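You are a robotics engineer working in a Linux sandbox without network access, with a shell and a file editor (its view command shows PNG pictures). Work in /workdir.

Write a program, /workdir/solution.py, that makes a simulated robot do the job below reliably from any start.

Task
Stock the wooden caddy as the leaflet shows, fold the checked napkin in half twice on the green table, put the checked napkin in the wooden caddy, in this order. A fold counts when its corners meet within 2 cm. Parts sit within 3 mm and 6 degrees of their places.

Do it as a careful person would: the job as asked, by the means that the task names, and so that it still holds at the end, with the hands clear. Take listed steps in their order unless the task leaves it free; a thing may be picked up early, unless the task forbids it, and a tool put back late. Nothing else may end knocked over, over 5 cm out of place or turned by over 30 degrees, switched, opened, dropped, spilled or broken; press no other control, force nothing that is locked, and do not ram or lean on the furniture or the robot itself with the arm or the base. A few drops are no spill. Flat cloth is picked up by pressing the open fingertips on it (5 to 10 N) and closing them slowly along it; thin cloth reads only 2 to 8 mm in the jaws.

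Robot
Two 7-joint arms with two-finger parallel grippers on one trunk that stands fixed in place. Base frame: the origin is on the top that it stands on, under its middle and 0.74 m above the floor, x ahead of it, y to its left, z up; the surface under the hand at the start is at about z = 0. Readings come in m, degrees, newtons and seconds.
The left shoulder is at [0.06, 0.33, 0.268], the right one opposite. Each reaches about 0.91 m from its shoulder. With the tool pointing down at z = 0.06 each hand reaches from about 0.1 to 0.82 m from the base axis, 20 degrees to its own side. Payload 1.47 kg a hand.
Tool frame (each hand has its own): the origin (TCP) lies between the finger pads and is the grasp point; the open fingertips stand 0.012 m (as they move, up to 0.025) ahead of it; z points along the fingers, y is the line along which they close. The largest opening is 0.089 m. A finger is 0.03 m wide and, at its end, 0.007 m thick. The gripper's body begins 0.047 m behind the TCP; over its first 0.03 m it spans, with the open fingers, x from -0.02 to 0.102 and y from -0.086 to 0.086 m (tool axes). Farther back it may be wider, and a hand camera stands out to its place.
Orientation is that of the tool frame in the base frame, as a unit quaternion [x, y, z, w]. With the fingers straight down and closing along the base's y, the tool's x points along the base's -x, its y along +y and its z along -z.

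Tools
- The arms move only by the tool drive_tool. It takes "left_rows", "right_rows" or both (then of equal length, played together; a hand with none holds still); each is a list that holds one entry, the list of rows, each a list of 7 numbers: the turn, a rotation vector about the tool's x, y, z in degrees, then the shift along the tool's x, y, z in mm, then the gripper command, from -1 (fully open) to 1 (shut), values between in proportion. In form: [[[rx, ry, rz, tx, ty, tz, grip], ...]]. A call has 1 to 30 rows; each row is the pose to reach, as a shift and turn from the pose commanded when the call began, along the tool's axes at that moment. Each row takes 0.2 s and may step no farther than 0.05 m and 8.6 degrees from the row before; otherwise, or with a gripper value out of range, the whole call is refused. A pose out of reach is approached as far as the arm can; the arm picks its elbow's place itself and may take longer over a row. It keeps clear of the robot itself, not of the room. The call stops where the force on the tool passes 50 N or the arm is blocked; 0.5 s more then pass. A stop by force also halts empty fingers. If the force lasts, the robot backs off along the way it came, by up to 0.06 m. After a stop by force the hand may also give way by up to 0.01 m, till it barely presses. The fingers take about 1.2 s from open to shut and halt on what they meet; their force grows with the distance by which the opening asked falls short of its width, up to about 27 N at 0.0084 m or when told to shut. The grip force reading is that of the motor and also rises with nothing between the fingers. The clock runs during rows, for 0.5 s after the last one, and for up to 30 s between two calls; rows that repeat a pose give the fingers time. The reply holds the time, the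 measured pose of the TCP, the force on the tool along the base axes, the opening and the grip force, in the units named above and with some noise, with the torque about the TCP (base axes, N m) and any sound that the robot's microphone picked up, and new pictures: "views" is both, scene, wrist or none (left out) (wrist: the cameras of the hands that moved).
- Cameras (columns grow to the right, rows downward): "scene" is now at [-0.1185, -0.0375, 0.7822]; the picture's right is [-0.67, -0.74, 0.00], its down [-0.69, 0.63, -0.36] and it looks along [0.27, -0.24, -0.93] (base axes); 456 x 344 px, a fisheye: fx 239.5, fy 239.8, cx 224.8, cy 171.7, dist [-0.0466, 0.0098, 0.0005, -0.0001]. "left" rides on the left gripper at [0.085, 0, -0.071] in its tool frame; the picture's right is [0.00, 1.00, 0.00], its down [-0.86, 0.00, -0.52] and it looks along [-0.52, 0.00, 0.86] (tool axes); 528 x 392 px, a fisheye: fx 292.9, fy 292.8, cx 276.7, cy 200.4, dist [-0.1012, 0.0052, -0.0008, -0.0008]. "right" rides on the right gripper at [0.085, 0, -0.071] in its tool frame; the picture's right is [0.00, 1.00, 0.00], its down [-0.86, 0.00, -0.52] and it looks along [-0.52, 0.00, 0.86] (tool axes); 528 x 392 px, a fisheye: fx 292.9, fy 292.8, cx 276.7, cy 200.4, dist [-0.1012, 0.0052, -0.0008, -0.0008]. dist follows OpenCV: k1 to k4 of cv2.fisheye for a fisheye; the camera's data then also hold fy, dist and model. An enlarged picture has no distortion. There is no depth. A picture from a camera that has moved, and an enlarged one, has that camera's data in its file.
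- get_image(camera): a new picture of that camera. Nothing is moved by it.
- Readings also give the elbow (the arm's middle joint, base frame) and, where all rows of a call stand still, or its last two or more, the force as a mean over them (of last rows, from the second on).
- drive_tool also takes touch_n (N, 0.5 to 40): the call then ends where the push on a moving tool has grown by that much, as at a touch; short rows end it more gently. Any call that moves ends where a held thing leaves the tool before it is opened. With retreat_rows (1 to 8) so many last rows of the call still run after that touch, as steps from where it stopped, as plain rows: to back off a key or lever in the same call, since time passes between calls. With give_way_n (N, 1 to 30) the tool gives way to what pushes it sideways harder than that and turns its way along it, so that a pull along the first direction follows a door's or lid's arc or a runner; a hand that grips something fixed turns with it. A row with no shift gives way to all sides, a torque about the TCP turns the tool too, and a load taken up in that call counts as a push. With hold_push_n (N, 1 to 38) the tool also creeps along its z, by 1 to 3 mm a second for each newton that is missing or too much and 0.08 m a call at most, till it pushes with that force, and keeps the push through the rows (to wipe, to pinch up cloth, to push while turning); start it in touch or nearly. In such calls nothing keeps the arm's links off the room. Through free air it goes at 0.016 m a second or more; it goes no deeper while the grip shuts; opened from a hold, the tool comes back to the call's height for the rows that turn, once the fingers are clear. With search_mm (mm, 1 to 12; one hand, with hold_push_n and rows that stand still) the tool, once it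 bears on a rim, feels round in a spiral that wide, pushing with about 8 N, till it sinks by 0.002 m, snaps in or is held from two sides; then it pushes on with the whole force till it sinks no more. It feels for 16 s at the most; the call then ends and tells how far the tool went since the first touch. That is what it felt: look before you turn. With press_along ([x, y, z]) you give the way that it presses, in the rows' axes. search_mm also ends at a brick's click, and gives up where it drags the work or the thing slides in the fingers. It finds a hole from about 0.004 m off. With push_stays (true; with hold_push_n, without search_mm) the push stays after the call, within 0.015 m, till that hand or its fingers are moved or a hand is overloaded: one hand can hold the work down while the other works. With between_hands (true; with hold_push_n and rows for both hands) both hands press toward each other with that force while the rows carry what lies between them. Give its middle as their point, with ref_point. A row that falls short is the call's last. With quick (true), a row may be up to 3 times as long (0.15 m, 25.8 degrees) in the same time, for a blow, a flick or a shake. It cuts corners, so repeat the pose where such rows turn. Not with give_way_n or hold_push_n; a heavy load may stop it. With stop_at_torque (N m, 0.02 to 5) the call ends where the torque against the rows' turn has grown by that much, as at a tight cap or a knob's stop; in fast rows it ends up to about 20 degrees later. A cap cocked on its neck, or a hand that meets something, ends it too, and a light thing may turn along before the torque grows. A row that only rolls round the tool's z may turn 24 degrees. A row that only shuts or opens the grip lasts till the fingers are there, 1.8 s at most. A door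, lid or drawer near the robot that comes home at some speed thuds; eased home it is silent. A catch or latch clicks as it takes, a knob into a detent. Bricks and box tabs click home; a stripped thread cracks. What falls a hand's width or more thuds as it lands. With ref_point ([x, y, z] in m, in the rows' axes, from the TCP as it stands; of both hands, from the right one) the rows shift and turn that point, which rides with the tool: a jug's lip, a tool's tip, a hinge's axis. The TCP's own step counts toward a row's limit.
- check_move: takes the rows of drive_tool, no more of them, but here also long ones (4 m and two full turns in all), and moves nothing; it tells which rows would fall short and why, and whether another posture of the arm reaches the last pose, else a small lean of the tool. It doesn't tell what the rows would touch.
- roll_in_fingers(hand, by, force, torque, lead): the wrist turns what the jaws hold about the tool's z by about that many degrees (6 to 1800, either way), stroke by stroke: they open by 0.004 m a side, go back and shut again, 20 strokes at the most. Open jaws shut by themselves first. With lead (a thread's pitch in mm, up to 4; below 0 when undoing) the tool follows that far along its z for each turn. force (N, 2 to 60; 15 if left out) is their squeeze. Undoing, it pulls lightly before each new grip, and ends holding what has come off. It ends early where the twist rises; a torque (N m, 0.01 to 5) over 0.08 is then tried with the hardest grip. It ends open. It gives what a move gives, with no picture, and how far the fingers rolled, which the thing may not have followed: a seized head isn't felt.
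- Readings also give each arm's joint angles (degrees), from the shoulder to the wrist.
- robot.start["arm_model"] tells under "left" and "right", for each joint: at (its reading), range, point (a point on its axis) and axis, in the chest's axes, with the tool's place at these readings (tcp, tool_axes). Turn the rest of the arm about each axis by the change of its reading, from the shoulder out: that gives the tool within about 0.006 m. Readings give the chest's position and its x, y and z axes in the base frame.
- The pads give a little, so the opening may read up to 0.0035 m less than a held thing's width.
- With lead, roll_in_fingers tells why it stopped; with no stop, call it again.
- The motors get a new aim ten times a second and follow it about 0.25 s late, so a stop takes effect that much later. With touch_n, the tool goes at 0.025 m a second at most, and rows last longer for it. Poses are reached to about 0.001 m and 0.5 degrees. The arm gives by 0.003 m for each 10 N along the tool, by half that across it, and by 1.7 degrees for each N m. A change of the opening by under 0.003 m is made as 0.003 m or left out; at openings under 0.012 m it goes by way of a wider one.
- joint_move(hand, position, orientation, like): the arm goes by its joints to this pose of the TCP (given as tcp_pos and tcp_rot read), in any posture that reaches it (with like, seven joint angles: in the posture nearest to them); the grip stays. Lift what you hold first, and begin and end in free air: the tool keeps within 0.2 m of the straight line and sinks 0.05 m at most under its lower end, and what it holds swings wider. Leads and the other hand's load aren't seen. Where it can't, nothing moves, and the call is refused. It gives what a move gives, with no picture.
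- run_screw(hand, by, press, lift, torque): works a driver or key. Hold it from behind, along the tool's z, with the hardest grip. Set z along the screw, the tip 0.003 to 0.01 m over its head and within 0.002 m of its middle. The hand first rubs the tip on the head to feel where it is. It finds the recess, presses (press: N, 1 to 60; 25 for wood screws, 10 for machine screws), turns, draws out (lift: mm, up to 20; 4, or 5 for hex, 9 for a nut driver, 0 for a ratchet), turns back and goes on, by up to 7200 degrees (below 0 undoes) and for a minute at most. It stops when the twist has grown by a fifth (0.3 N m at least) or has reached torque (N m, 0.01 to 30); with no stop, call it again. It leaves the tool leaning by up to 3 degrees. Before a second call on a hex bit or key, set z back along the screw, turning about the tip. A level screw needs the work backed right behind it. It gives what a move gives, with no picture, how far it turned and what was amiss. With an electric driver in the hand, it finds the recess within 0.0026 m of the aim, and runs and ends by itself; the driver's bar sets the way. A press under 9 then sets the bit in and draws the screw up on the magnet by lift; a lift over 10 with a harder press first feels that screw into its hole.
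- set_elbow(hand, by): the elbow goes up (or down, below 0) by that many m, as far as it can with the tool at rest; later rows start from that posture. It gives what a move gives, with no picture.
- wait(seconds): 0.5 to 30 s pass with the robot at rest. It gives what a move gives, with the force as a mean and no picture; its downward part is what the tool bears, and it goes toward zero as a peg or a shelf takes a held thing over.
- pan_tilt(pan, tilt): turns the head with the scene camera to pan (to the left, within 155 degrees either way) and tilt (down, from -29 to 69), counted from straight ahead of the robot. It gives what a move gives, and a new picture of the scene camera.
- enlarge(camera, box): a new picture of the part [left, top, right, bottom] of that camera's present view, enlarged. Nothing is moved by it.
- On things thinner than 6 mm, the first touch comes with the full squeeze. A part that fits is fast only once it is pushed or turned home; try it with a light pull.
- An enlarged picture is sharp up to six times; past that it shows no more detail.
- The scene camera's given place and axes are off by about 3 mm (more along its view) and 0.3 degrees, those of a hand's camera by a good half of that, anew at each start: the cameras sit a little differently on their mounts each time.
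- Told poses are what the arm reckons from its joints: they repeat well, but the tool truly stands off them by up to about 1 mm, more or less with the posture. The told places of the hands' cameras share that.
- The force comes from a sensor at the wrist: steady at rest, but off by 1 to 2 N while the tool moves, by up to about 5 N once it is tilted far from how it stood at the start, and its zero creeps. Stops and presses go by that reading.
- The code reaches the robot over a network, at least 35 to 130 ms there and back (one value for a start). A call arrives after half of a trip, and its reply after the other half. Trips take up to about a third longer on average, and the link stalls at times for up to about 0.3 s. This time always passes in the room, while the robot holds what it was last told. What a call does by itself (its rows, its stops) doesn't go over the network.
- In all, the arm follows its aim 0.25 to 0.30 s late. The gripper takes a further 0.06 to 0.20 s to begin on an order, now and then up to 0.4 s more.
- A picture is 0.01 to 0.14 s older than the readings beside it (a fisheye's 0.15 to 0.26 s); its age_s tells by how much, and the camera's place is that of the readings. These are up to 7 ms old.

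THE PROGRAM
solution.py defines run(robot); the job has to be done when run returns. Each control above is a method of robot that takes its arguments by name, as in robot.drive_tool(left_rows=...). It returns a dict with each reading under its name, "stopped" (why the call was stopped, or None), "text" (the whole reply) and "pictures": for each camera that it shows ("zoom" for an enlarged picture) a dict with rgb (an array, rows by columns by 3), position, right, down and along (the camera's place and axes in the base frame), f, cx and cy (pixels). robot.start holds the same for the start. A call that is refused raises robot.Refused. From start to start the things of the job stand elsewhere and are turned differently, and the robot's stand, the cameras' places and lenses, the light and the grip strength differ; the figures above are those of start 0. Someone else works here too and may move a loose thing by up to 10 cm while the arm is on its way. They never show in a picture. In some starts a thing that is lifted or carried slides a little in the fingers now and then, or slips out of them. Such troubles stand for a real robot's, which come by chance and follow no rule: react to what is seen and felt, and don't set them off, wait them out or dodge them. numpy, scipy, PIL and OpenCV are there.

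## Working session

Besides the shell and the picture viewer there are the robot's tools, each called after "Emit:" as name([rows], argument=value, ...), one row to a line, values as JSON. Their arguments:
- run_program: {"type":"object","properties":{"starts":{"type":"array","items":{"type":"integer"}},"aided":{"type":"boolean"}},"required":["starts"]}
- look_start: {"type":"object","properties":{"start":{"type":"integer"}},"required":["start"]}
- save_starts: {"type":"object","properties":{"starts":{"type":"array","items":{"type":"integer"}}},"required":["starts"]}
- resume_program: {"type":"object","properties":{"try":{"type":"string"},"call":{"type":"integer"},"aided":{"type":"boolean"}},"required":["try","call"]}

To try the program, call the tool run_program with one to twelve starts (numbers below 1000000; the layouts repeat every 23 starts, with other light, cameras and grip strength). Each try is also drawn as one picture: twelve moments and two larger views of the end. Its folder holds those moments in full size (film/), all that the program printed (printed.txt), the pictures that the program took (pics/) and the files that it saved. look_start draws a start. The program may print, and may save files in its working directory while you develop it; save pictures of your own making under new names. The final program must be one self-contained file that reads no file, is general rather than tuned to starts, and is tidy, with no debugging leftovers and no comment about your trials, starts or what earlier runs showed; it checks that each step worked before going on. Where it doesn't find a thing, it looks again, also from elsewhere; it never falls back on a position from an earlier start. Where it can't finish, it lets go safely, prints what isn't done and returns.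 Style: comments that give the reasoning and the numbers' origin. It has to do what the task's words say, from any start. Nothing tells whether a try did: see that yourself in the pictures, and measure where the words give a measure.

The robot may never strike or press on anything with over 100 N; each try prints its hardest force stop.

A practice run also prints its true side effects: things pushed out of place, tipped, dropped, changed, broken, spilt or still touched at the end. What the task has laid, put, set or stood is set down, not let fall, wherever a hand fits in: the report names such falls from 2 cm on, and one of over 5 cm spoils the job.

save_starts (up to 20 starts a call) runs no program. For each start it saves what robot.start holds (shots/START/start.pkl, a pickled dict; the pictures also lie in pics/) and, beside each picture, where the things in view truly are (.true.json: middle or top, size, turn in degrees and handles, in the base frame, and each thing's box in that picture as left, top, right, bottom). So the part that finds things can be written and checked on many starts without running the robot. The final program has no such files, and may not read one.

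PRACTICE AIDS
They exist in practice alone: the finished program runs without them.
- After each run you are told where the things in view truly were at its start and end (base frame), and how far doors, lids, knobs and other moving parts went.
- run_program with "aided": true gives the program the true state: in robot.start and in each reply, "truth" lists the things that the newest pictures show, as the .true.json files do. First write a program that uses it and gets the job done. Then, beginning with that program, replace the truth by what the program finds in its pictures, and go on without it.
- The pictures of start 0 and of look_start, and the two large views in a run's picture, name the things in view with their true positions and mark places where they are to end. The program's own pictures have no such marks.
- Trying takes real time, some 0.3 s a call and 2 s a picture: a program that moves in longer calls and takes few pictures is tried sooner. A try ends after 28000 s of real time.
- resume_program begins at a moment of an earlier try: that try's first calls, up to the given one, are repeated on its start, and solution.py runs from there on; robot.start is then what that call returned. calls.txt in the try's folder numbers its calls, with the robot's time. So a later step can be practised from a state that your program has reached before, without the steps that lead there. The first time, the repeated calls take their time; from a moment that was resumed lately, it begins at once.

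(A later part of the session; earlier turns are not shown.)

Emit:
run_program(starts=[55,56,57,61,64,66,67,68,69,70], aided=true)

```text
start 55: the program ran to its end; ended at 199 s after 131 calls; force stops 0; side effects: none; picture: runs/068_start55/film.png
truly, at the start (base frame, m): white shaker middle [0.717, -0.297, 0.048], turned 135.0 degrees; black shaker middle [0.674, -0.419, 0.048], turned 135.0 degrees; red sauce bottle middle [0.552, -0.462, 0.055], turned 135.0 degrees; green sauce bottle middle [0.729, -0.364, 0.055], turned 135.0 degrees; orange sauce bottle middle [0.607, -0.407, 0.055], turned 135.0 degrees; ranch bottle middle [0.662, -0.352, 0.055], turned 135.0 degrees; lime juice bottle middle [0.619, -0.474, 0.055], turned 135.0 degrees; checked napkin middle [0.194, 0.027, 0.014], its own corners [[0.247, 0.031, 0.001], [0.231, -0.055, 0.004], [0.12, -0.092, 0.001], [0.168, 0.155, 0.001]], 35% lying open; green table top [0.214, -0.26, 0.0], turned 135.0 degrees; wooden caddy top [0.508, -0.227, 0.006], turned 135.0 degrees; table caddy leaflet middle [0.329, -0.606, 0.133], turned 120.0 degrees; wooden caddy middle [0.486, -0.249, 0.015], turned 135.0 degrees; bottle board middle [0.654, -0.399, 0.004], turned 135.0 degrees
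truly, at the end (base frame, m): white shaker middle [0.717, -0.297, 0.048], turned 135.0 degrees; black shaker middle [0.674, -0.419, 0.048], turned 135.0 degrees; red sauce bottle middle [0.552, -0.462, 0.055], turned 135.0 degrees; green sauce bottle middle [0.729, -0.364, 0.055], turned 135.0 degrees; orange sauce bottle middle [0.607, -0.407, 0.055], turned 135.0 degrees; ranch bottle middle [0.662, -0.352, 0.055], turned 135.0 degrees; lime juice bottle middle [0.619, -0.474, 0.055], turned 135.0 degrees; checked napkin middle [0.5, -0.219, 0.01], its own corners [[0.391, -0.22, 0.012], [0.392, -0.216, 0.009], [0.387, -0.219, 0.007], [0.392, -0.221, 0.012]], 25% lying open; green table top [0.214, -0.26, 0.0], turned 135.0 degrees; wooden caddy top [0.508, -0.227, 0.006], turned 135.0 degrees; wooden caddy middle [0.486, -0.249, 0.015], turned 135.0 degrees; bottle board middle [0.654, -0.399, 0.004], turned 135.0 degrees; table caddy leaflet middle [0.329, -0.606, 0.133], turned 120.0 degrees; soup bowl middle [0.368, 0.679, 0.194], turned -135.0 degrees
cr(0.49 0.81) cr(0.20 0.40) cl(0.23 0.68) lw2.4[8:1.3] rw2.0[-4:1.3] D283 f(0:-0,2 0.41 3,-3) f(1:1,1 0.30 4,1) 
 fold1@64 -2,8 -4,1 | t(0:-0,-1 0.65 g-2,7) t(1:1,-4 0.70 g-1,5) P(348,169 0.92) el( 0.13 1,2) er(0:2,-2 0.17 3,0) lw4.1[24,12,3:1.0] rw11.2[2,3,-2:2.1] over 0.64 
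 pinched2 -17,0,27 -4,1,0 J-158 | 
 again@88 1,2 -4,1 | el( 0.16 3,-4) er(0:3,-2 0.17 5,2) lw4.4[33,7,2:1.1] rw4.1[-0,19,-5:1.5] over 0.00 
 pinched2 0,-6,-7 -4,1,0 J-157 | 
 hung 1,-6,-8 -14,-1,0 J-150 | el( 0.28 0,-14) er(1:5,-1 0.23 -6,3) t(1:-0,0 0.38 g5,-1) 
 laid2 1,-6,-8 -6,-11,-3 J-161 | 
 fold2@111 -6,-10 -6,-6 0,-1 M13 | t(1:3,-5 0.46 g2,4) P(172,175 0.90) rw6.5[3:2.5] 
 pinched@124 -6,-10 -3,-6 2,-2 M13 | P(165,171 0.92) 
 tray@131 1,-6 -4,-4 -2,-4 M7 | elb-325@56 real 484

start 56: the program ran to its end; ended at 203 s after 133 calls; force stops 0; side effects: none; picture: runs/068_start56/film.png
truly, at the start (base frame, m): white shaker middle [0.717, -0.297, 0.048], turned 135.0 degrees; black shaker middle [0.674, -0.419, 0.048], turned 135.0 degrees; red sauce bottle middle [0.552, -0.462, 0.055], turned 135.0 degrees; green sauce bottle middle [0.729, -0.364, 0.055], turned 135.0 degrees; orange sauce bottle middle [0.607, -0.407, 0.055], turned 135.0 degrees; ranch bottle middle [0.662, -0.352, 0.055], turned 135.0 degrees; lime juice bottle middle [0.619, -0.474, 0.055], turned 135.0 degrees; checked napkin middle [0.194, 0.027, 0.014], its own corners [[0.247, 0.031, 0.001], [0.231, -0.055, 0.004], [0.12, -0.092, 0.001], [0.168, 0.155, 0.001]], 35% lying open; green table top [0.214, -0.26, 0.0], turned 135.0 degrees; wooden caddy top [0.508, -0.227, 0.006], turned 135.0 degrees; table caddy leaflet middle [0.297, -0.539, 0.133], turned 148.0 degrees; wooden caddy middle [0.486, -0.249, 0.015], turned 135.0 degrees
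truly, at the end (base frame, m): white shaker middle [0.717, -0.297, 0.048], turned 135.0 degrees; black shaker middle [0.674, -0.419, 0.048], turned 135.0 degrees; red sauce bottle middle [0.552, -0.462, 0.055], turned 135.0 degrees; green sauce bottle middle [0.729, -0.364, 0.055], turned 135.0 degrees; orange sauce bottle middle [0.607, -0.407, 0.055], turned 135.0 degrees; ranch bottle middle [0.662, -0.352, 0.055], turned 135.0 degrees; lime juice bottle middle [0.619, -0.474, 0.055], turned 135.0 degrees; checked napkin middle [0.503, -0.224, 0.012], its own corners [[0.396, -0.231, 0.007], [0.399, -0.218, 0.008], [0.387, -0.22, 0.007], [0.395, -0.228, 0.009]], 23% lying open; green table top [0.214, -0.26, 0.0], turned 135.0 degrees; wooden caddy top [0.508, -0.227, 0.006], turned 135.0 degrees; wooden caddy middle [0.486, -0.249, 0.015], turned 135.0 degrees; bottle board middle [0.654, -0.399, 0.004], turned 135.0 degrees; table caddy leaflet middle [0.297, -0.539, 0.133], turned 148.0 degrees; soup bowl middle [0.368, 0.679, 0.194], turned -135.0 degrees
cr(0.31 0.77) cr(0.19 0.38) cl(0.23 0.67) lw2.4[-3:1.3] rw2.4[5:1.3] D286 f(0:0,2 0.34 4,-2) f(1:-1,1 0.26 3,1) 
 fold1@64 -1,1 -4,-1 | t(0:1,0 0.51 g-2,4) t(1:-0,-3 0.63 g-2,7) P(345,167 0.93) el( 0.13 8,1) er(0:1,-3 0.16 2,-3) lw4.4[27,21,1:0.7] rw11.6[7,-5,-7:2.1] over 0.56 
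 pinched2 -16,-4,35 -2,-2,0 J-156 | 
 again@88 1,4 -3,-1 | el( 0.15 7,2) er(0:1,-1 0.18 13,6) lw3.7[24,17,2,-16,2:1.4] rw5.4[2,2,13,-5,-6:1.7] over 0.00 
 pinched2 1,4,3 -1,-3,0 J-155 | 
 hung 1,4,4 -4,-8,6 J-150 | el( 0.24 -2,-17) er(1:3,0 0.26 -2,8) t(1:-1,-0 0.36 g4,0) 
 laid2 1,2,5 -12,-19,4 J-161 | 
 fold2@113 -13,-20 -5,-8 -5,-9 M24 | t(3:3,1 0.40 g3,8) P(170,178 0.91) rw13.9[0:2.5] 
 pinched@126 -14,-20 -4,-8 -4,-10 M24 | P(163,176 0.88) 
 tray@133 7,-10 -4,-10 -7,-11 M14 | elb-318@56 real 507

start 57: the program ran to its end; ended at 252 s after 164 calls; force stops 0; side effects: none; picture: runs/068_start57/film.png
truly, at the start (base frame, m): white shaker middle [0.717, -0.297, 0.048], turned 135.0 degrees; black shaker middle [0.674, -0.419, 0.048], turned 135.0 degrees; red sauce bottle middle [0.552, -0.462, 0.055], turned 135.0 degrees; green sauce bottle middle [0.729, -0.364, 0.055], turned 135.0 degrees; orange sauce bottle middle [0.607, -0.407, 0.055], turned 135.0 degrees; ranch bottle middle [0.662, -0.352, 0.055], turned 135.0 degrees; lime juice bottle middle [0.619, -0.474, 0.055], turned 135.0 degrees; checked napkin middle [0.194, 0.027, 0.014], its own corners [[0.247, 0.031, 0.001], [0.231, -0.055, 0.004], [0.12, -0.092, 0.001], [0.168, 0.155, 0.001]], 35% lying open; green table top [0.214, -0.26, 0.0], turned 135.0 degrees; wooden caddy top [0.508, -0.227, 0.006], turned 135.0 degrees; table caddy leaflet middle [0.293, -0.552, 0.133], turned 147.0 degrees; wooden caddy middle [0.486, -0.249, 0.015], turned 135.0 degrees
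truly, at the end (base frame, m): white shaker middle [0.717, -0.297, 0.048], turned 135.0 degrees; black shaker middle [0.674, -0.419, 0.048], turned 135.0 degrees; red sauce bottle middle [0.552, -0.462, 0.055], turned 135.0 degrees; green sauce bottle middle [0.729, -0.364, 0.055], turned 135.0 degrees; orange sauce bottle middle [0.607, -0.407, 0.055], turned 135.0 degrees; ranch bottle middle [0.662, -0.352, 0.055], turned 135.0 degrees; lime juice bottle middle [0.619, -0.474, 0.055], turned 135.0 degrees; checked napkin middle [0.511, -0.223, 0.013], its own corners [[0.41, -0.246, 0.007], [0.409, -0.222, 0.008], [0.388, -0.222, 0.007], [0.415, -0.238, 0.013]], 26% lying open; green table top [0.214, -0.26, 0.0], turned 135.0 degrees; wooden caddy top [0.508, -0.227, 0.006], turned 135.0 degrees; wooden caddy middle [0.486, -0.249, 0.015], turned 135.0 degrees; bottle board middle [0.654, -0.399, 0.004], turned 135.0 degrees; table caddy leaflet middle [0.293, -0.552, 0.133], turned 147.0 degrees; soup bowl middle [0.368, 0.679, 0.194], turned -135.0 degrees
cr(0.34 0.79) cr(0.18 0.42) cl(0.21 0.63) lw2.3[16,-5:0.8] rw2.3[-1:1.3] D291 f(0:5,2 0.40 7,-7) f(1:-1,0 0.30 1,-5) 
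 fold1@75 -1,5 -4,6 | t(0:3,1 0.54 g-1,4) t(1:-1,-3 0.71 g-3,5) P(350,169 0.92) el( 0.12 4,1) er(0:0,-2 0.14 3,0) lw4.9[15,11,12,-0:1.0] rw4.3[-2,10,-6,-4:1.8] over 0.00 
 pinched2 0,3,8 -5,1,0 J-158 | 
 hung 0,3,8 -7,-10,4 J-151 | el( 0.23 9,-22) er(1:2,-0 0.30 3,7) t(1:-2,-1 0.36 g5,1) 
 laid2 0,3,8 -11,-19,3 J-162 | 
 fold2@108 -11,-19 1,-6 1,-6 M22 | t(3:2,1 0.40 g-1,4) P(174,179 0.91) rw3.2[5:2.5] 
 pinched@121 -10,-20 1,-4 0,-6 M22 | 
 again2@125 -7,-20 -1,0 -1,-4 M21 | P(167,180 0.88) rw3.2[5:2.5] 
 pinched@133 -10,-20 -1,4 -2,-4 M26 | 
 again2@137 -8,-18 -2,5 -1,-3 M24 | P(170,176 0.88) rw2.9[-2:2.5] 
 pinched@145 -9,-19 -8,1 -7,-7 M21 | 
 again2@149 -2,-18 -7,1 -6,-6 M21 | P(169,177 0.88) rw2.9[-9:2.5] 
 pinched@157 -4,-18 -11,-1 -11,-9 M19 | P(173,181 0.88) 
 tray@164 15,-15 -16,-7 -18,-16 M33 | elb-314@67 real 595

start 61: the program ran to its end; ended at 183 s after 118 calls; force stops 0; side effects: none; picture: runs/068_start61/film.png
truly, at the start (base frame, m): white shaker middle [0.717, -0.297, 0.048], turned 135.0 degrees; black shaker middle [0.674, -0.419, 0.048], turned 135.0 degrees; red sauce bottle middle [0.552, -0.462, 0.055], turned 135.0 degrees; green sauce bottle middle [0.729, -0.364, 0.055], turned 135.0 degrees; orange sauce bottle middle [0.607, -0.407, 0.055], turned 135.0 degrees; ranch bottle middle [0.662, -0.352, 0.055], turned 135.0 degrees; lime juice bottle middle [0.619, -0.474, 0.055], turned 135.0 degrees; checked napkin middle [0.194, 0.027, 0.014], its own corners [[0.247, 0.031, 0.001], [0.231, -0.055, 0.004], [0.12, -0.092, 0.001], [0.168, 0.155, 0.001]], 35% lying open; green table top [0.214, -0.26, 0.0], turned 135.0 degrees; wooden caddy top [0.508, -0.227, 0.006], turned 135.0 degrees; table caddy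 leaflet middle [0.321, -0.571, 0.133], turned 128.0 degrees; wooden caddy middle [0.486, -0.249, 0.015], turned 135.0 degrees
truly, at the end (base frame, m): white shaker middle [0.717, -0.297, 0.048], turned 135.0 degrees; black shaker middle [0.674, -0.419, 0.048], turned 135.0 degrees; red sauce bottle middle [0.552, -0.462, 0.055], turned 135.0 degrees; green sauce bottle middle [0.729, -0.364, 0.055], turned 135.0 degrees; orange sauce bottle middle [0.607, -0.407, 0.055], turned 135.0 degrees; ranch bottle middle [0.662, -0.352, 0.055], turned 135.0 degrees; lime juice bottle middle [0.619, -0.474, 0.055], turned 135.0 degrees; checked napkin middle [0.501, -0.217, 0.011], its own corners [[0.393, -0.229, 0.008], [0.395, -0.22, 0.008], [0.389, -0.227, 0.007], [0.393, -0.226, 0.008]], 24% lying open; green table top [0.214, -0.26, 0.0], turned 135.0 degrees; wooden caddy top [0.508, -0.227, 0.006], turned 135.0 degrees; wooden caddy middle [0.486, -0.249, 0.015], turned 135.0 degrees; bottle board middle [0.654, -0.399, 0.004], turned 135.0 degrees; table caddy leaflet middle [0.321, -0.571, 0.133], turned 128.0 degrees
cr(0.30 0.75) cr(0.20 0.38) cl(0.20 0.61) lw2.5[13,3:0.9] rw2.5[-2:1.3] D292 f(0:4,4 0.39 7,-2) f(1:-1,1 0.27 3,-2) 
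 fold1@66 -1,3 -4,1 | t(3:4,0 0.39 g-2,4) t(2:1,-5 0.67 g-1,5) P(347,169 0.92) el( 0.13 8,-0) er(0:0,-2 0.19 3,-1) lw3.6[26,14,2:0.9] rw4.0[3,-0,-1:2.1] over 0.00 
 pinched2 0,1,5 -4,1,0 J-157 | 
 hung 0,1,5 -11,-4,3 J-149 | el( 0.20 -5,-17) er(1:4,0 0.32 -0,1) t(1:-2,0 0.37 g5,-0) 
 laid2 0,1,5 -8,-15,2 J-161 | 
 fold2@98 -8,-17 -7,-10 -7,-8 M19 | t(0:5,1 0.56 g3,8) P(169,178 0.88) rw13.0[2:2.5] 
 pinched@111 -8,-17 -5,-8 -6,-8 M19 | P(163,176 0.89) 
 tray@118 -1,-9 -3,-6 -5,-8 M9 | elb-328@58 real 450

start 64: the program ran to its end; ended at 214 s after 135 calls; force stops 0; side effects: none; picture: runs/068_start64/film.png
truly, at the start (base frame, m): white shaker middle [0.717, -0.297, 0.048], turned 135.0 degrees; black shaker middle [0.674, -0.419, 0.048], turned 135.0 degrees; red sauce bottle middle [0.552, -0.462, 0.055], turned 135.0 degrees; green sauce bottle middle [0.729, -0.364, 0.055], turned 135.0 degrees; orange sauce bottle middle [0.607, -0.407, 0.055], turned 135.0 degrees; ranch bottle middle [0.662, -0.352, 0.055], turned 135.0 degrees; lime juice bottle middle [0.619, -0.474, 0.055], turned 135.0 degrees; checked napkin middle [0.194, 0.027, 0.014], its own corners [[0.247, 0.031, 0.001], [0.231, -0.055, 0.004], [0.12, -0.092, 0.001], [0.168, 0.155, 0.001]], 35% lying open; green table top [0.214, -0.26, 0.0], turned 135.0 degrees; wooden caddy top [0.508, -0.227, 0.006], turned 135.0 degrees; table caddy leaflet middle [0.284, -0.571, 0.133], turned 121.0 degrees; wooden caddy middle [0.486, -0.249, 0.015], turned 135.0 degrees
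truly, at the end (base frame, m): white shaker middle [0.717, -0.297, 0.048], turned 135.0 degrees; black shaker middle [0.674, -0.419, 0.048], turned 135.0 degrees; red sauce bottle middle [0.552, -0.462, 0.055], turned 135.0 degrees; green sauce bottle middle [0.729, -0.364, 0.055], turned 135.0 degrees; orange sauce bottle middle [0.607, -0.407, 0.055], turned 135.0 degrees; ranch bottle middle [0.662, -0.352, 0.055], turned 135.0 degrees; lime juice bottle middle [0.619, -0.474, 0.055], turned 135.0 degrees; checked napkin middle [0.505, -0.222, 0.01], its own corners [[0.395, -0.226, 0.008], [0.398, -0.219, 0.008], [0.393, -0.224, 0.007], [0.395, -0.224, 0.008]], 25% lying open; green table top [0.214, -0.26, 0.0], turned 135.0 degrees; wooden caddy top [0.508, -0.227, 0.006], turned 135.0 degrees; wooden caddy middle [0.486, -0.249, 0.015], turned 135.0 degrees; bottle board middle [0.654, -0.399, 0.004], turned 135.0 degrees; table caddy leaflet middle [0.284, -0.571, 0.133], turned 121.0 degrees; soup bowl middle [0.368, 0.679, 0.194], turned -135.0 degrees
cr(0.33 0.81) cr(0.19 0.38) cl(0.19 0.63) lw2.3[15,-21,13,21,-4:0.5] rw2.1[-4:1.3] D284 f(0:3,0 0.43 2,-6) f(1:-0,1 0.32 -0,5) 
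 fold1@68 -3,1 -4,2 | t(0:-1,-2 0.46 g0,8) t(1:-1,-2 0.69 g-1,3) P(346,168 0.92) el( 0.12 6,1) er(0:2,-1 0.12 5,-1) lw3.6[28,7:1.2] rw11.1[0,3:2.1] over 0.40 
 pinched2 -13,4,19 -4,2,0 J-159 | 
 again@91 -1,5 -4,4 | el( 0.14 1,1) er(0:1,-1 0.12 5,3) lw4.0[19,10,10,-8:0.9] rw5.7[-8,-9,4,2:2.1] over 0.00 
 pinched2 1,5,1 -4,2,0 J-158 | 
 hung 1,5,1 -8,1,4 J-151 | el( 0.25 0,-12) er(1:3,-0 0.26 -1,7) t(1:-2,0 0.38 g4,-0) 
 laid2 0,4,2 -10,-11,-1 J-162 | 
 fold2@115 -10,-11 2,-6 1,-8 M15 | t(3:1,-0 0.35 g-0,6) P(170,176 0.89) rw5.3[9:2.5] 
 pinched@128 -10,-11 0,-6 0,-8 M15 | P(168,172 0.92) 
 tray@135 0,-7 -1,-6 -3,-7 M8 | elb-324@60 real 524

start 66: the program ran to its end; ended at 191 s after 119 calls; force stops 0; side effects: none; picture: runs/068_start66/film.png
truly, at the start (base frame, m): white shaker middle [0.717, -0.297, 0.048], turned 135.0 degrees; black shaker middle [0.674, -0.419, 0.048], turned 135.0 degrees; red sauce bottle middle [0.552, -0.462, 0.055], turned 135.0 degrees; green sauce bottle middle [0.729, -0.364, 0.055], turned 135.0 degrees; orange sauce bottle middle [0.607, -0.407, 0.055], turned 135.0 degrees; ranch bottle middle [0.662, -0.352, 0.055], turned 135.0 degrees; lime juice bottle middle [0.619, -0.474, 0.055], turned 135.0 degrees; checked napkin middle [0.194, 0.027, 0.014], its own corners [[0.247, 0.031, 0.001], [0.231, -0.055, 0.004], [0.12, -0.092, 0.001], [0.168, 0.155, 0.001]], 35% lying open; green table top [0.214, -0.26, 0.0], turned 135.0 degrees; wooden caddy top [0.508, -0.227, 0.006], turned 135.0 degrees; table caddy leaflet middle [0.298, -0.626, 0.133], turned 128.0 degrees; wooden caddy middle [0.486, -0.249, 0.015], turned 135.0 degrees; bottle board middle [0.654, -0.399, 0.004], turned 135.0 degrees
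truly, at the end (base frame, m): white shaker middle [0.717, -0.297, 0.048], turned 135.0 degrees; black shaker middle [0.674, -0.419, 0.048], turned 135.0 degrees; red sauce bottle middle [0.552, -0.462, 0.055], turned 135.0 degrees; green sauce bottle middle [0.729, -0.364, 0.055], turned 135.0 degrees; orange sauce bottle middle [0.607, -0.407, 0.055], turned 135.0 degrees; ranch bottle middle [0.662, -0.352, 0.055], turned 135.0 degrees; lime juice bottle middle [0.619, -0.474, 0.055], turned 135.0 degrees; checked napkin middle [0.503, -0.226, 0.01], its own corners [[0.393, -0.227, 0.008], [0.395, -0.222, 0.008], [0.389, -0.226, 0.007], [0.397, -0.224, 0.009]], 24% lying open; green table top [0.214, -0.26, 0.0], turned 135.0 degrees; wooden caddy top [0.508, -0.227, 0.006], turned 135.0 degrees; wooden caddy middle [0.486, -0.249, 0.015], turned 135.0 degrees; bottle board middle [0.654, -0.399, 0.004], turned 135.0 degrees; soup bowl middle [0.368, 0.679, 0.194], turned -135.0 degrees; table caddy leaflet middle [0.298, -0.626, 0.133], turned 128.0 degrees
cr(0.35 0.73) cr(0.21 0.36) cl(0.24 0.62) lw2.4[11,7:1.0] rw2.0[14,-10,3:1.2] TOUCH@58 D280 f(0:1,-0 0.41 3,-8) f(1:1,2 0.26 4,1) 
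 fold1@68 -1,6 -2,6 | t(0:-0,-1 0.54 g-2,5) t(1:1,-1 0.80 g-3,4) P(348,169 0.93) el( 0.13 5,1) er(0:2,-2 0.19 2,-1) lw3.5[26,5:1.3] rw4.0[6,4:2.1] over 0.00 
 pinched2 1,5,6 -1,7,1 J-158 | 
 hung 0,4,5 -10,-1,3 J-151 | el( 0.26 0,-16) er(1:3,1 0.26 1,4) t(1:-0,1 0.40 g3,-0) 
 laid2 -1,4,6 -8,-11,-1 J-162 | 
 fold2@99 -8,-11 4,-2 4,-6 M15 | t(0:2,2 0.60 g-3,6) P(171,174 0.91) rw4.8[-4:2.5] 
 pinched@112 -8,-11 2,-1 4,-6 M15 | P(165,172 0.92) 
 tray@119 1,-7 -3,0 -2,-5 M8 | elb-322@60 real 468

start 67: the program ran to its end; ended at 186 s after 122 calls; force stops 0; side effects: none; picture: runs/068_start67/film.png
truly, at the start (base frame, m): white shaker middle [0.717, -0.297, 0.048], turned 135.0 degrees; black shaker middle [0.674, -0.419, 0.048], turned 135.0 degrees; red sauce bottle middle [0.552, -0.462, 0.055], turned 135.0 degrees; green sauce bottle middle [0.729, -0.364, 0.055], turned 135.0 degrees; orange sauce bottle middle [0.607, -0.407, 0.055], turned 135.0 degrees; ranch bottle middle [0.662, -0.352, 0.055], turned 135.0 degrees; lime juice bottle middle [0.619, -0.474, 0.055], turned 135.0 degrees; checked napkin middle [0.194, 0.027, 0.014], its own corners [[0.247, 0.031, 0.001], [0.231, -0.056, 0.004], [0.12, -0.092, 0.001], [0.168, 0.155, 0.001]], 35% lying open; green table top [0.214, -0.26, 0.0], turned 135.0 degrees; wooden caddy top [0.508, -0.227, 0.006], turned 135.0 degrees; table caddy leaflet middle [0.334, -0.637, 0.133], turned 153.0 degrees; wooden caddy middle [0.486, -0.249, 0.015], turned 135.0 degrees
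truly, at the end (base frame, m): red sauce bottle middle [0.552, -0.462, 0.055], turned 135.0 degrees; checked napkin middle [0.291, 0.071, 0.001], its own corners [[0.132, 0.14, 0.001], [0.353, -0.102, 0.001], [0.35, -0.104, 0.001], [0.131, 0.136, 0.02]], 50% lying open; green table top [0.214, -0.26, 0.0], turned 135.0 degrees; wooden caddy top [0.508, -0.227, 0.006], turned 135.0 degrees
cr(0.33 0.77) cr(0.20 0.43) cl(0.22 0.63) lw2.4[22,-5:0.6] rw2.4[5:1.3] D288 f(0:4,4 0.39 6,-3) f(1:-0,4 0.27 2,4) 
 fold1@65 1,5 -1,-4 | t(0:4,1 0.49 g-5,9) t(2:1,1 0.37 g-4,8) P(342,170 0.93) el( 0.13 5,-4) er(0:2,-1 0.17 0,-2) lw3.7[19,27,-7:0.7] rw2.4[12,-8,1:1.8] over 1.00 
 pinched2 -33,4,42 -1,-4,0 J-157 | 
 again@89 -2,1 -1,-4 | el( 0.14 2,-5) er(0:1,-3 0.12 1,7) lw3.7[23,10,6:1.1] rw12.2[-2,-2,7:2.1] over 0.80 
 pinched2 -30,-9,38 -1,-4,0 J-157 | 
 again@104 5,-4 -1,-4 | el( 0.14 2,3) er(0:5,-2 0.16 5,4) lw3.1[22,10,5:1.1] rw2.7[5,-1,7:2.1] over 0.40 
 pinched2 -9,-6,16 1,-4,0 J-156 | 
 again@119 -2,-4 1,-4 | el( 0.18 -0,3) er(0:4,-1 0.14 11,6) TROUBLE I can't pinch both layers at the end of the strip elb-321@57 real 433

start 68: the program ran to its end; ended at 191 s after 120 calls; force stops 0; side effects: none; picture: runs/068_start68/film.png
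truly, at the start (base frame, m): white shaker middle [0.717, -0.297, 0.048], turned 135.0 degrees; black shaker middle [0.674, -0.419, 0.048], turned 135.0 degrees; red sauce bottle middle [0.552, -0.462, 0.055], turned 135.0 degrees; green sauce bottle middle [0.729, -0.364, 0.055], turned 135.0 degrees; orange sauce bottle middle [0.607, -0.407, 0.055], turned 135.0 degrees; ranch bottle middle [0.662, -0.352, 0.055], turned 135.0 degrees; lime juice bottle middle [0.619, -0.474, 0.055], turned 135.0 degrees; checked napkin middle [0.194, 0.027, 0.014], its own corners [[0.247, 0.031, 0.001], [0.231, -0.055, 0.004], [0.12, -0.092, 0.001], [0.168, 0.155, 0.001]], 35% lying open; green table top [0.214, -0.26, 0.0], turned 135.0 degrees; wooden caddy top [0.508, -0.227, 0.006], turned 135.0 degrees; table caddy leaflet middle [0.241, -0.581, 0.133], turned 146.0 degrees; wooden caddy middle [0.486, -0.249, 0.015], turned 135.0 degrees; bottle board middle [0.654, -0.399, 0.004], turned 135.0 degrees
truly, at the end (base frame, m): white shaker middle [0.717, -0.297, 0.048], turned 135.0 degrees; black shaker middle [0.674, -0.419, 0.048], turned 135.0 degrees; red sauce bottle middle [0.552, -0.462, 0.055], turned 135.0 degrees; green sauce bottle middle [0.729, -0.364, 0.055], turned 135.0 degrees; orange sauce bottle middle [0.607, -0.407, 0.055], turned 135.0 degrees; ranch bottle middle [0.662, -0.352, 0.055], turned 135.0 degrees; lime juice bottle middle [0.619, -0.474, 0.055], turned 135.0 degrees; checked napkin middle [0.503, -0.22, 0.01], its own corners [[0.394, -0.225, 0.008], [0.394, -0.219, 0.008], [0.389, -0.223, 0.007], [0.394, -0.224, 0.009]], 25% lying open; green table top [0.214, -0.26, 0.0], turned 135.0 degrees; wooden caddy top [0.508, -0.227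, 0.006], turned 135.0 degrees; wooden caddy middle [0.486, -0.249, 0.015], turned 135.0 degrees; bottle board middle [0.654, -0.399, 0.004], turned 135.0 degrees; soup bowl middle [0.368, 0.679, 0.194], turned -135.0 degrees; table caddy leaflet middle [0.241, -0.581, 0.133], turned 146.0 degrees
cr(0.35 0.75) cr(0.19 0.38) cl(0.20 0.50) lw1.9[3:1.3] rw2.4[4:1.3] D287 f(0:5,-2 0.37 7,-7) f(1:-1,5 0.27 3,2) 
 fold1@65 -1,4 -4,4 | t(0:4,0 0.46 g-2,4) t(1:-1,0 0.64 g-1,4) P(346,167 0.93) el( 0.12 7,-3) er(0:0,0 0.14 2,-2) lw3.6[23,14,-5,8,5,-2:1.0] rw7.7[-5,-8,-10,11,14,-3:1.7] over 0.00 
 pinched2 1,2,5 -4,5,0 J-158 | 
 hung 1,2,6 -10,-1,3 J-151 | el( 0.28 -1,-15) er(1:-1,1 0.24 -5,4) t(1:-4,2 0.39 g3,-1) 
 laid2 0,3,5 -8,-11,-1 J-162 | 
 fold2@100 -8,-11 0,-4 1,-5 M13 | t(3:2,0 0.55 g-3,6) P(169,175 0.90) rw5.3[4:2.5] 
 pinched@113 -8,-11 -1,-2 0,-4 M13 | P(165,171 0.92) 
 tray@120 1,-6 -4,-4 -4,-4 M6 | elb-316@57 real 468

start 69: the program ran to its end; ended at 181 s after 109 calls; force stops 0; side effects: napkin is still touched; picture: runs/068_start69/film.png
truly, at the start (base frame, m): white shaker middle [0.717, -0.297, 0.048], turned 135.0 degrees; black shaker middle [0.674, -0.419, 0.048], turned 135.0 degrees; red sauce bottle middle [0.552, -0.462, 0.055], turned 135.0 degrees; green sauce bottle middle [0.729, -0.364, 0.055], turned 135.0 degrees; orange sauce bottle middle [0.607, -0.407, 0.055], turned 135.0 degrees; ranch bottle middle [0.662, -0.352, 0.055], turned 135.0 degrees; lime juice bottle middle [0.619, -0.474, 0.055], turned 135.0 degrees; checked napkin middle [0.194, 0.027, 0.014], its own corners [[0.247, 0.031, 0.001], [0.231, -0.055, 0.004], [0.12, -0.092, 0.001], [0.168, 0.155, 0.001]], 35% lying open; green table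 top [0.214, -0.26, 0.0], turned 135.0 degrees; wooden caddy top [0.508, -0.227, 0.006], turned 135.0 degrees; table caddy leaflet middle [0.249, -0.608, 0.133], turned 127.0 degrees; wooden caddy middle [0.486, -0.249, 0.015], turned 135.0 degrees; bottle board middle [0.654, -0.399, 0.004], turned 135.0 degrees
truly, at the end (base frame, m): white shaker middle [0.717, -0.297, 0.048], turned 135.0 degrees; black shaker middle [0.674, -0.419, 0.048], turned 135.0 degrees; red sauce bottle middle [0.552, -0.462, 0.055], turned 135.0 degrees; green sauce bottle middle [0.729, -0.364, 0.055], turned 135.0 degrees; orange sauce bottle middle [0.607, -0.407, 0.055], turned 135.0 degrees; ranch bottle middle [0.662, -0.352, 0.055], turned 135.0 degrees; lime juice bottle middle [0.619, -0.474, 0.055], turned 135.0 degrees; checked napkin middle [0.359, -0.012, 0.041], its own corners [[0.342, -0.077, 0.135], [0.234, 0.079, 0.001], [0.2, -0.054, 0.003], [0.344, -0.074, 0.142]], 35% lying open; green table top [0.214, -0.26, 0.0], turned 135.0 degrees; wooden caddy top [0.508, -0.227, 0.006], turned 135.0 degrees; wooden caddy middle [0.486, -0.249, 0.015], turned 135.0 degrees
cr(0.31 0.76) cr(0.30 0.37) cl(0.21 0.62) lw2.3[12,3:1.0] rw2.0[-9:1.3] D290 f(0:3,-4 0.32 10,-10) f(1:0,2 0.27 7,-3) 
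 fold1@66 3,4 4,-8 | t(0:6,-3 0.46 g-3,7) t(1:6,18 0.34 g-6,-16) P(348,168 0.91) el( 0.13 4,-3) er(0:5,-1 0.18 2,-3) lw4.1[20,12,7:1.1] rw2.0[-3,5,8:2.1] over 0.24 
 pinched2 -32,-2,42 4,-10,0 J-155 | 
 again@90 3,3 4,-11 | el( 0.14 -3,0) er(0:3,0 0.18 3,11) lw3.5[29,11,-4:0.9] rw3.5[0,-6,-6:2.1] over 0.00 
 pinched2 1,5,7 11,-23,0 J-154 | 
 hung 0,4,7 -3,-88,55 J-149 | el( 0.12 9,-25) er(1:1,1 0.16 11,41) t(1:-1,0 0.39 g1,1) 
 laid2 1,4,7 -70,-118,2 J-160 | TROUBLE the strip doesn't lie flat elb-323@58 real 434

start 70: the program ran to its end; ended at 210 s after 135 calls; force stops 0; side effects: none; picture: runs/068_start70/film.png
truly, at the start (base frame, m): white shaker middle [0.717, -0.297, 0.048], turned 135.0 degrees; black shaker middle [0.674, -0.419, 0.048], turned 135.0 degrees; red sauce bottle middle [0.552, -0.462, 0.055], turned 135.0 degrees; green sauce bottle middle [0.729, -0.364, 0.055], turned 135.0 degrees; orange sauce bottle middle [0.607, -0.407, 0.055], turned 135.0 degrees; ranch bottle middle [0.662, -0.352, 0.055], turned 135.0 degrees; lime juice bottle middle [0.619, -0.474, 0.055], turned 135.0 degrees; checked napkin middle [0.194, 0.027, 0.014], its own corners [[0.247, 0.031, 0.001], [0.231, -0.055, 0.004], [0.12, -0.092, 0.001], [0.168, 0.155, 0.001]], 35% lying open; green table top [0.214, -0.26, 0.0], turned 135.0 degrees; wooden caddy top [0.508, -0.227, 0.006], turned 135.0 degrees; table caddy leaflet middle [0.346, -0.633, 0.133], turned 123.0 degrees; wooden caddy middle [0.486, -0.249, 0.015], turned 135.0 degrees; bottle board middle [0.654, -0.399, 0.004], turned 135.0 degrees
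truly, at the end (base frame, m): red sauce bottle middle [0.552, -0.462, 0.055], turned 135.0 degrees; checked napkin middle [0.293, 0.082, 0.002], its own corners [[0.132, 0.15, 0.001], [0.355, -0.092, 0.001], [0.348, -0.093, 0.001], [0.126, 0.147, 0.002]], 50% lying open; green table top [0.214, -0.26, 0.0], turned 135.0 degrees; wooden caddy top [0.508, -0.227, 0.006], turned 135.0 degrees
cr(0.29 0.72) cr(0.20 0.38) cl(0.24 0.67) lw2.4[17,-0:0.8] rw2.4[12,7:0.9] D286 f(0:4,-0 0.39 5,-5) f(1:1,2 0.27 2,2) 
 fold1@67 -0,6 -2,1 | t(0:4,-1 0.52 g-3,8) t(1:2,-4 0.72 g-3,5) P(347,168 0.92) el( 0.16 2,-2) er(0:2,-1 0.20 0,-1) lw4.8[27,18,2:0.7] rw2.4[-2,1,-3:2.1] over 0.52 
 pinched2 -35,-16,31 -1,1,0 J-158 | 
 again@91 -6,-8 -1,1 | el( 0.17 -2,-2) er(0:1,-1 0.20 5,9) lw4.1[27,7,7:1.3] rw2.4[-2,16,3:1.6] over 0.96 
 pinched2 -26,-13,28 -1,1,0 J-157 | 
 again@106 -3,-8 -1,1 | el( 0.18 -2,2) er(0:1,-4 0.19 1,-1) lw3.1[30,13,-4:0.8] rw2.9[-10,2,-1:2.4] over 0.00 
 pinched2 -26,-16,9 -1,1,0 J-156 | 
 again@121 0,-8 -1,1 | el( 0.31 2,-1) er(3:-0,1 0.17 12,4) LEANT@128 lw3.1[25,4:1.3] rw2.4[-3,7:2.1] over 0.00 
 pinched2 -13,-12,6 4,-6,0 J-155 | 
 again@135 2,-6 4,-6 | TROUBLE I can't pinch both layers at the end of the strip elb-320@59 real 532
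```

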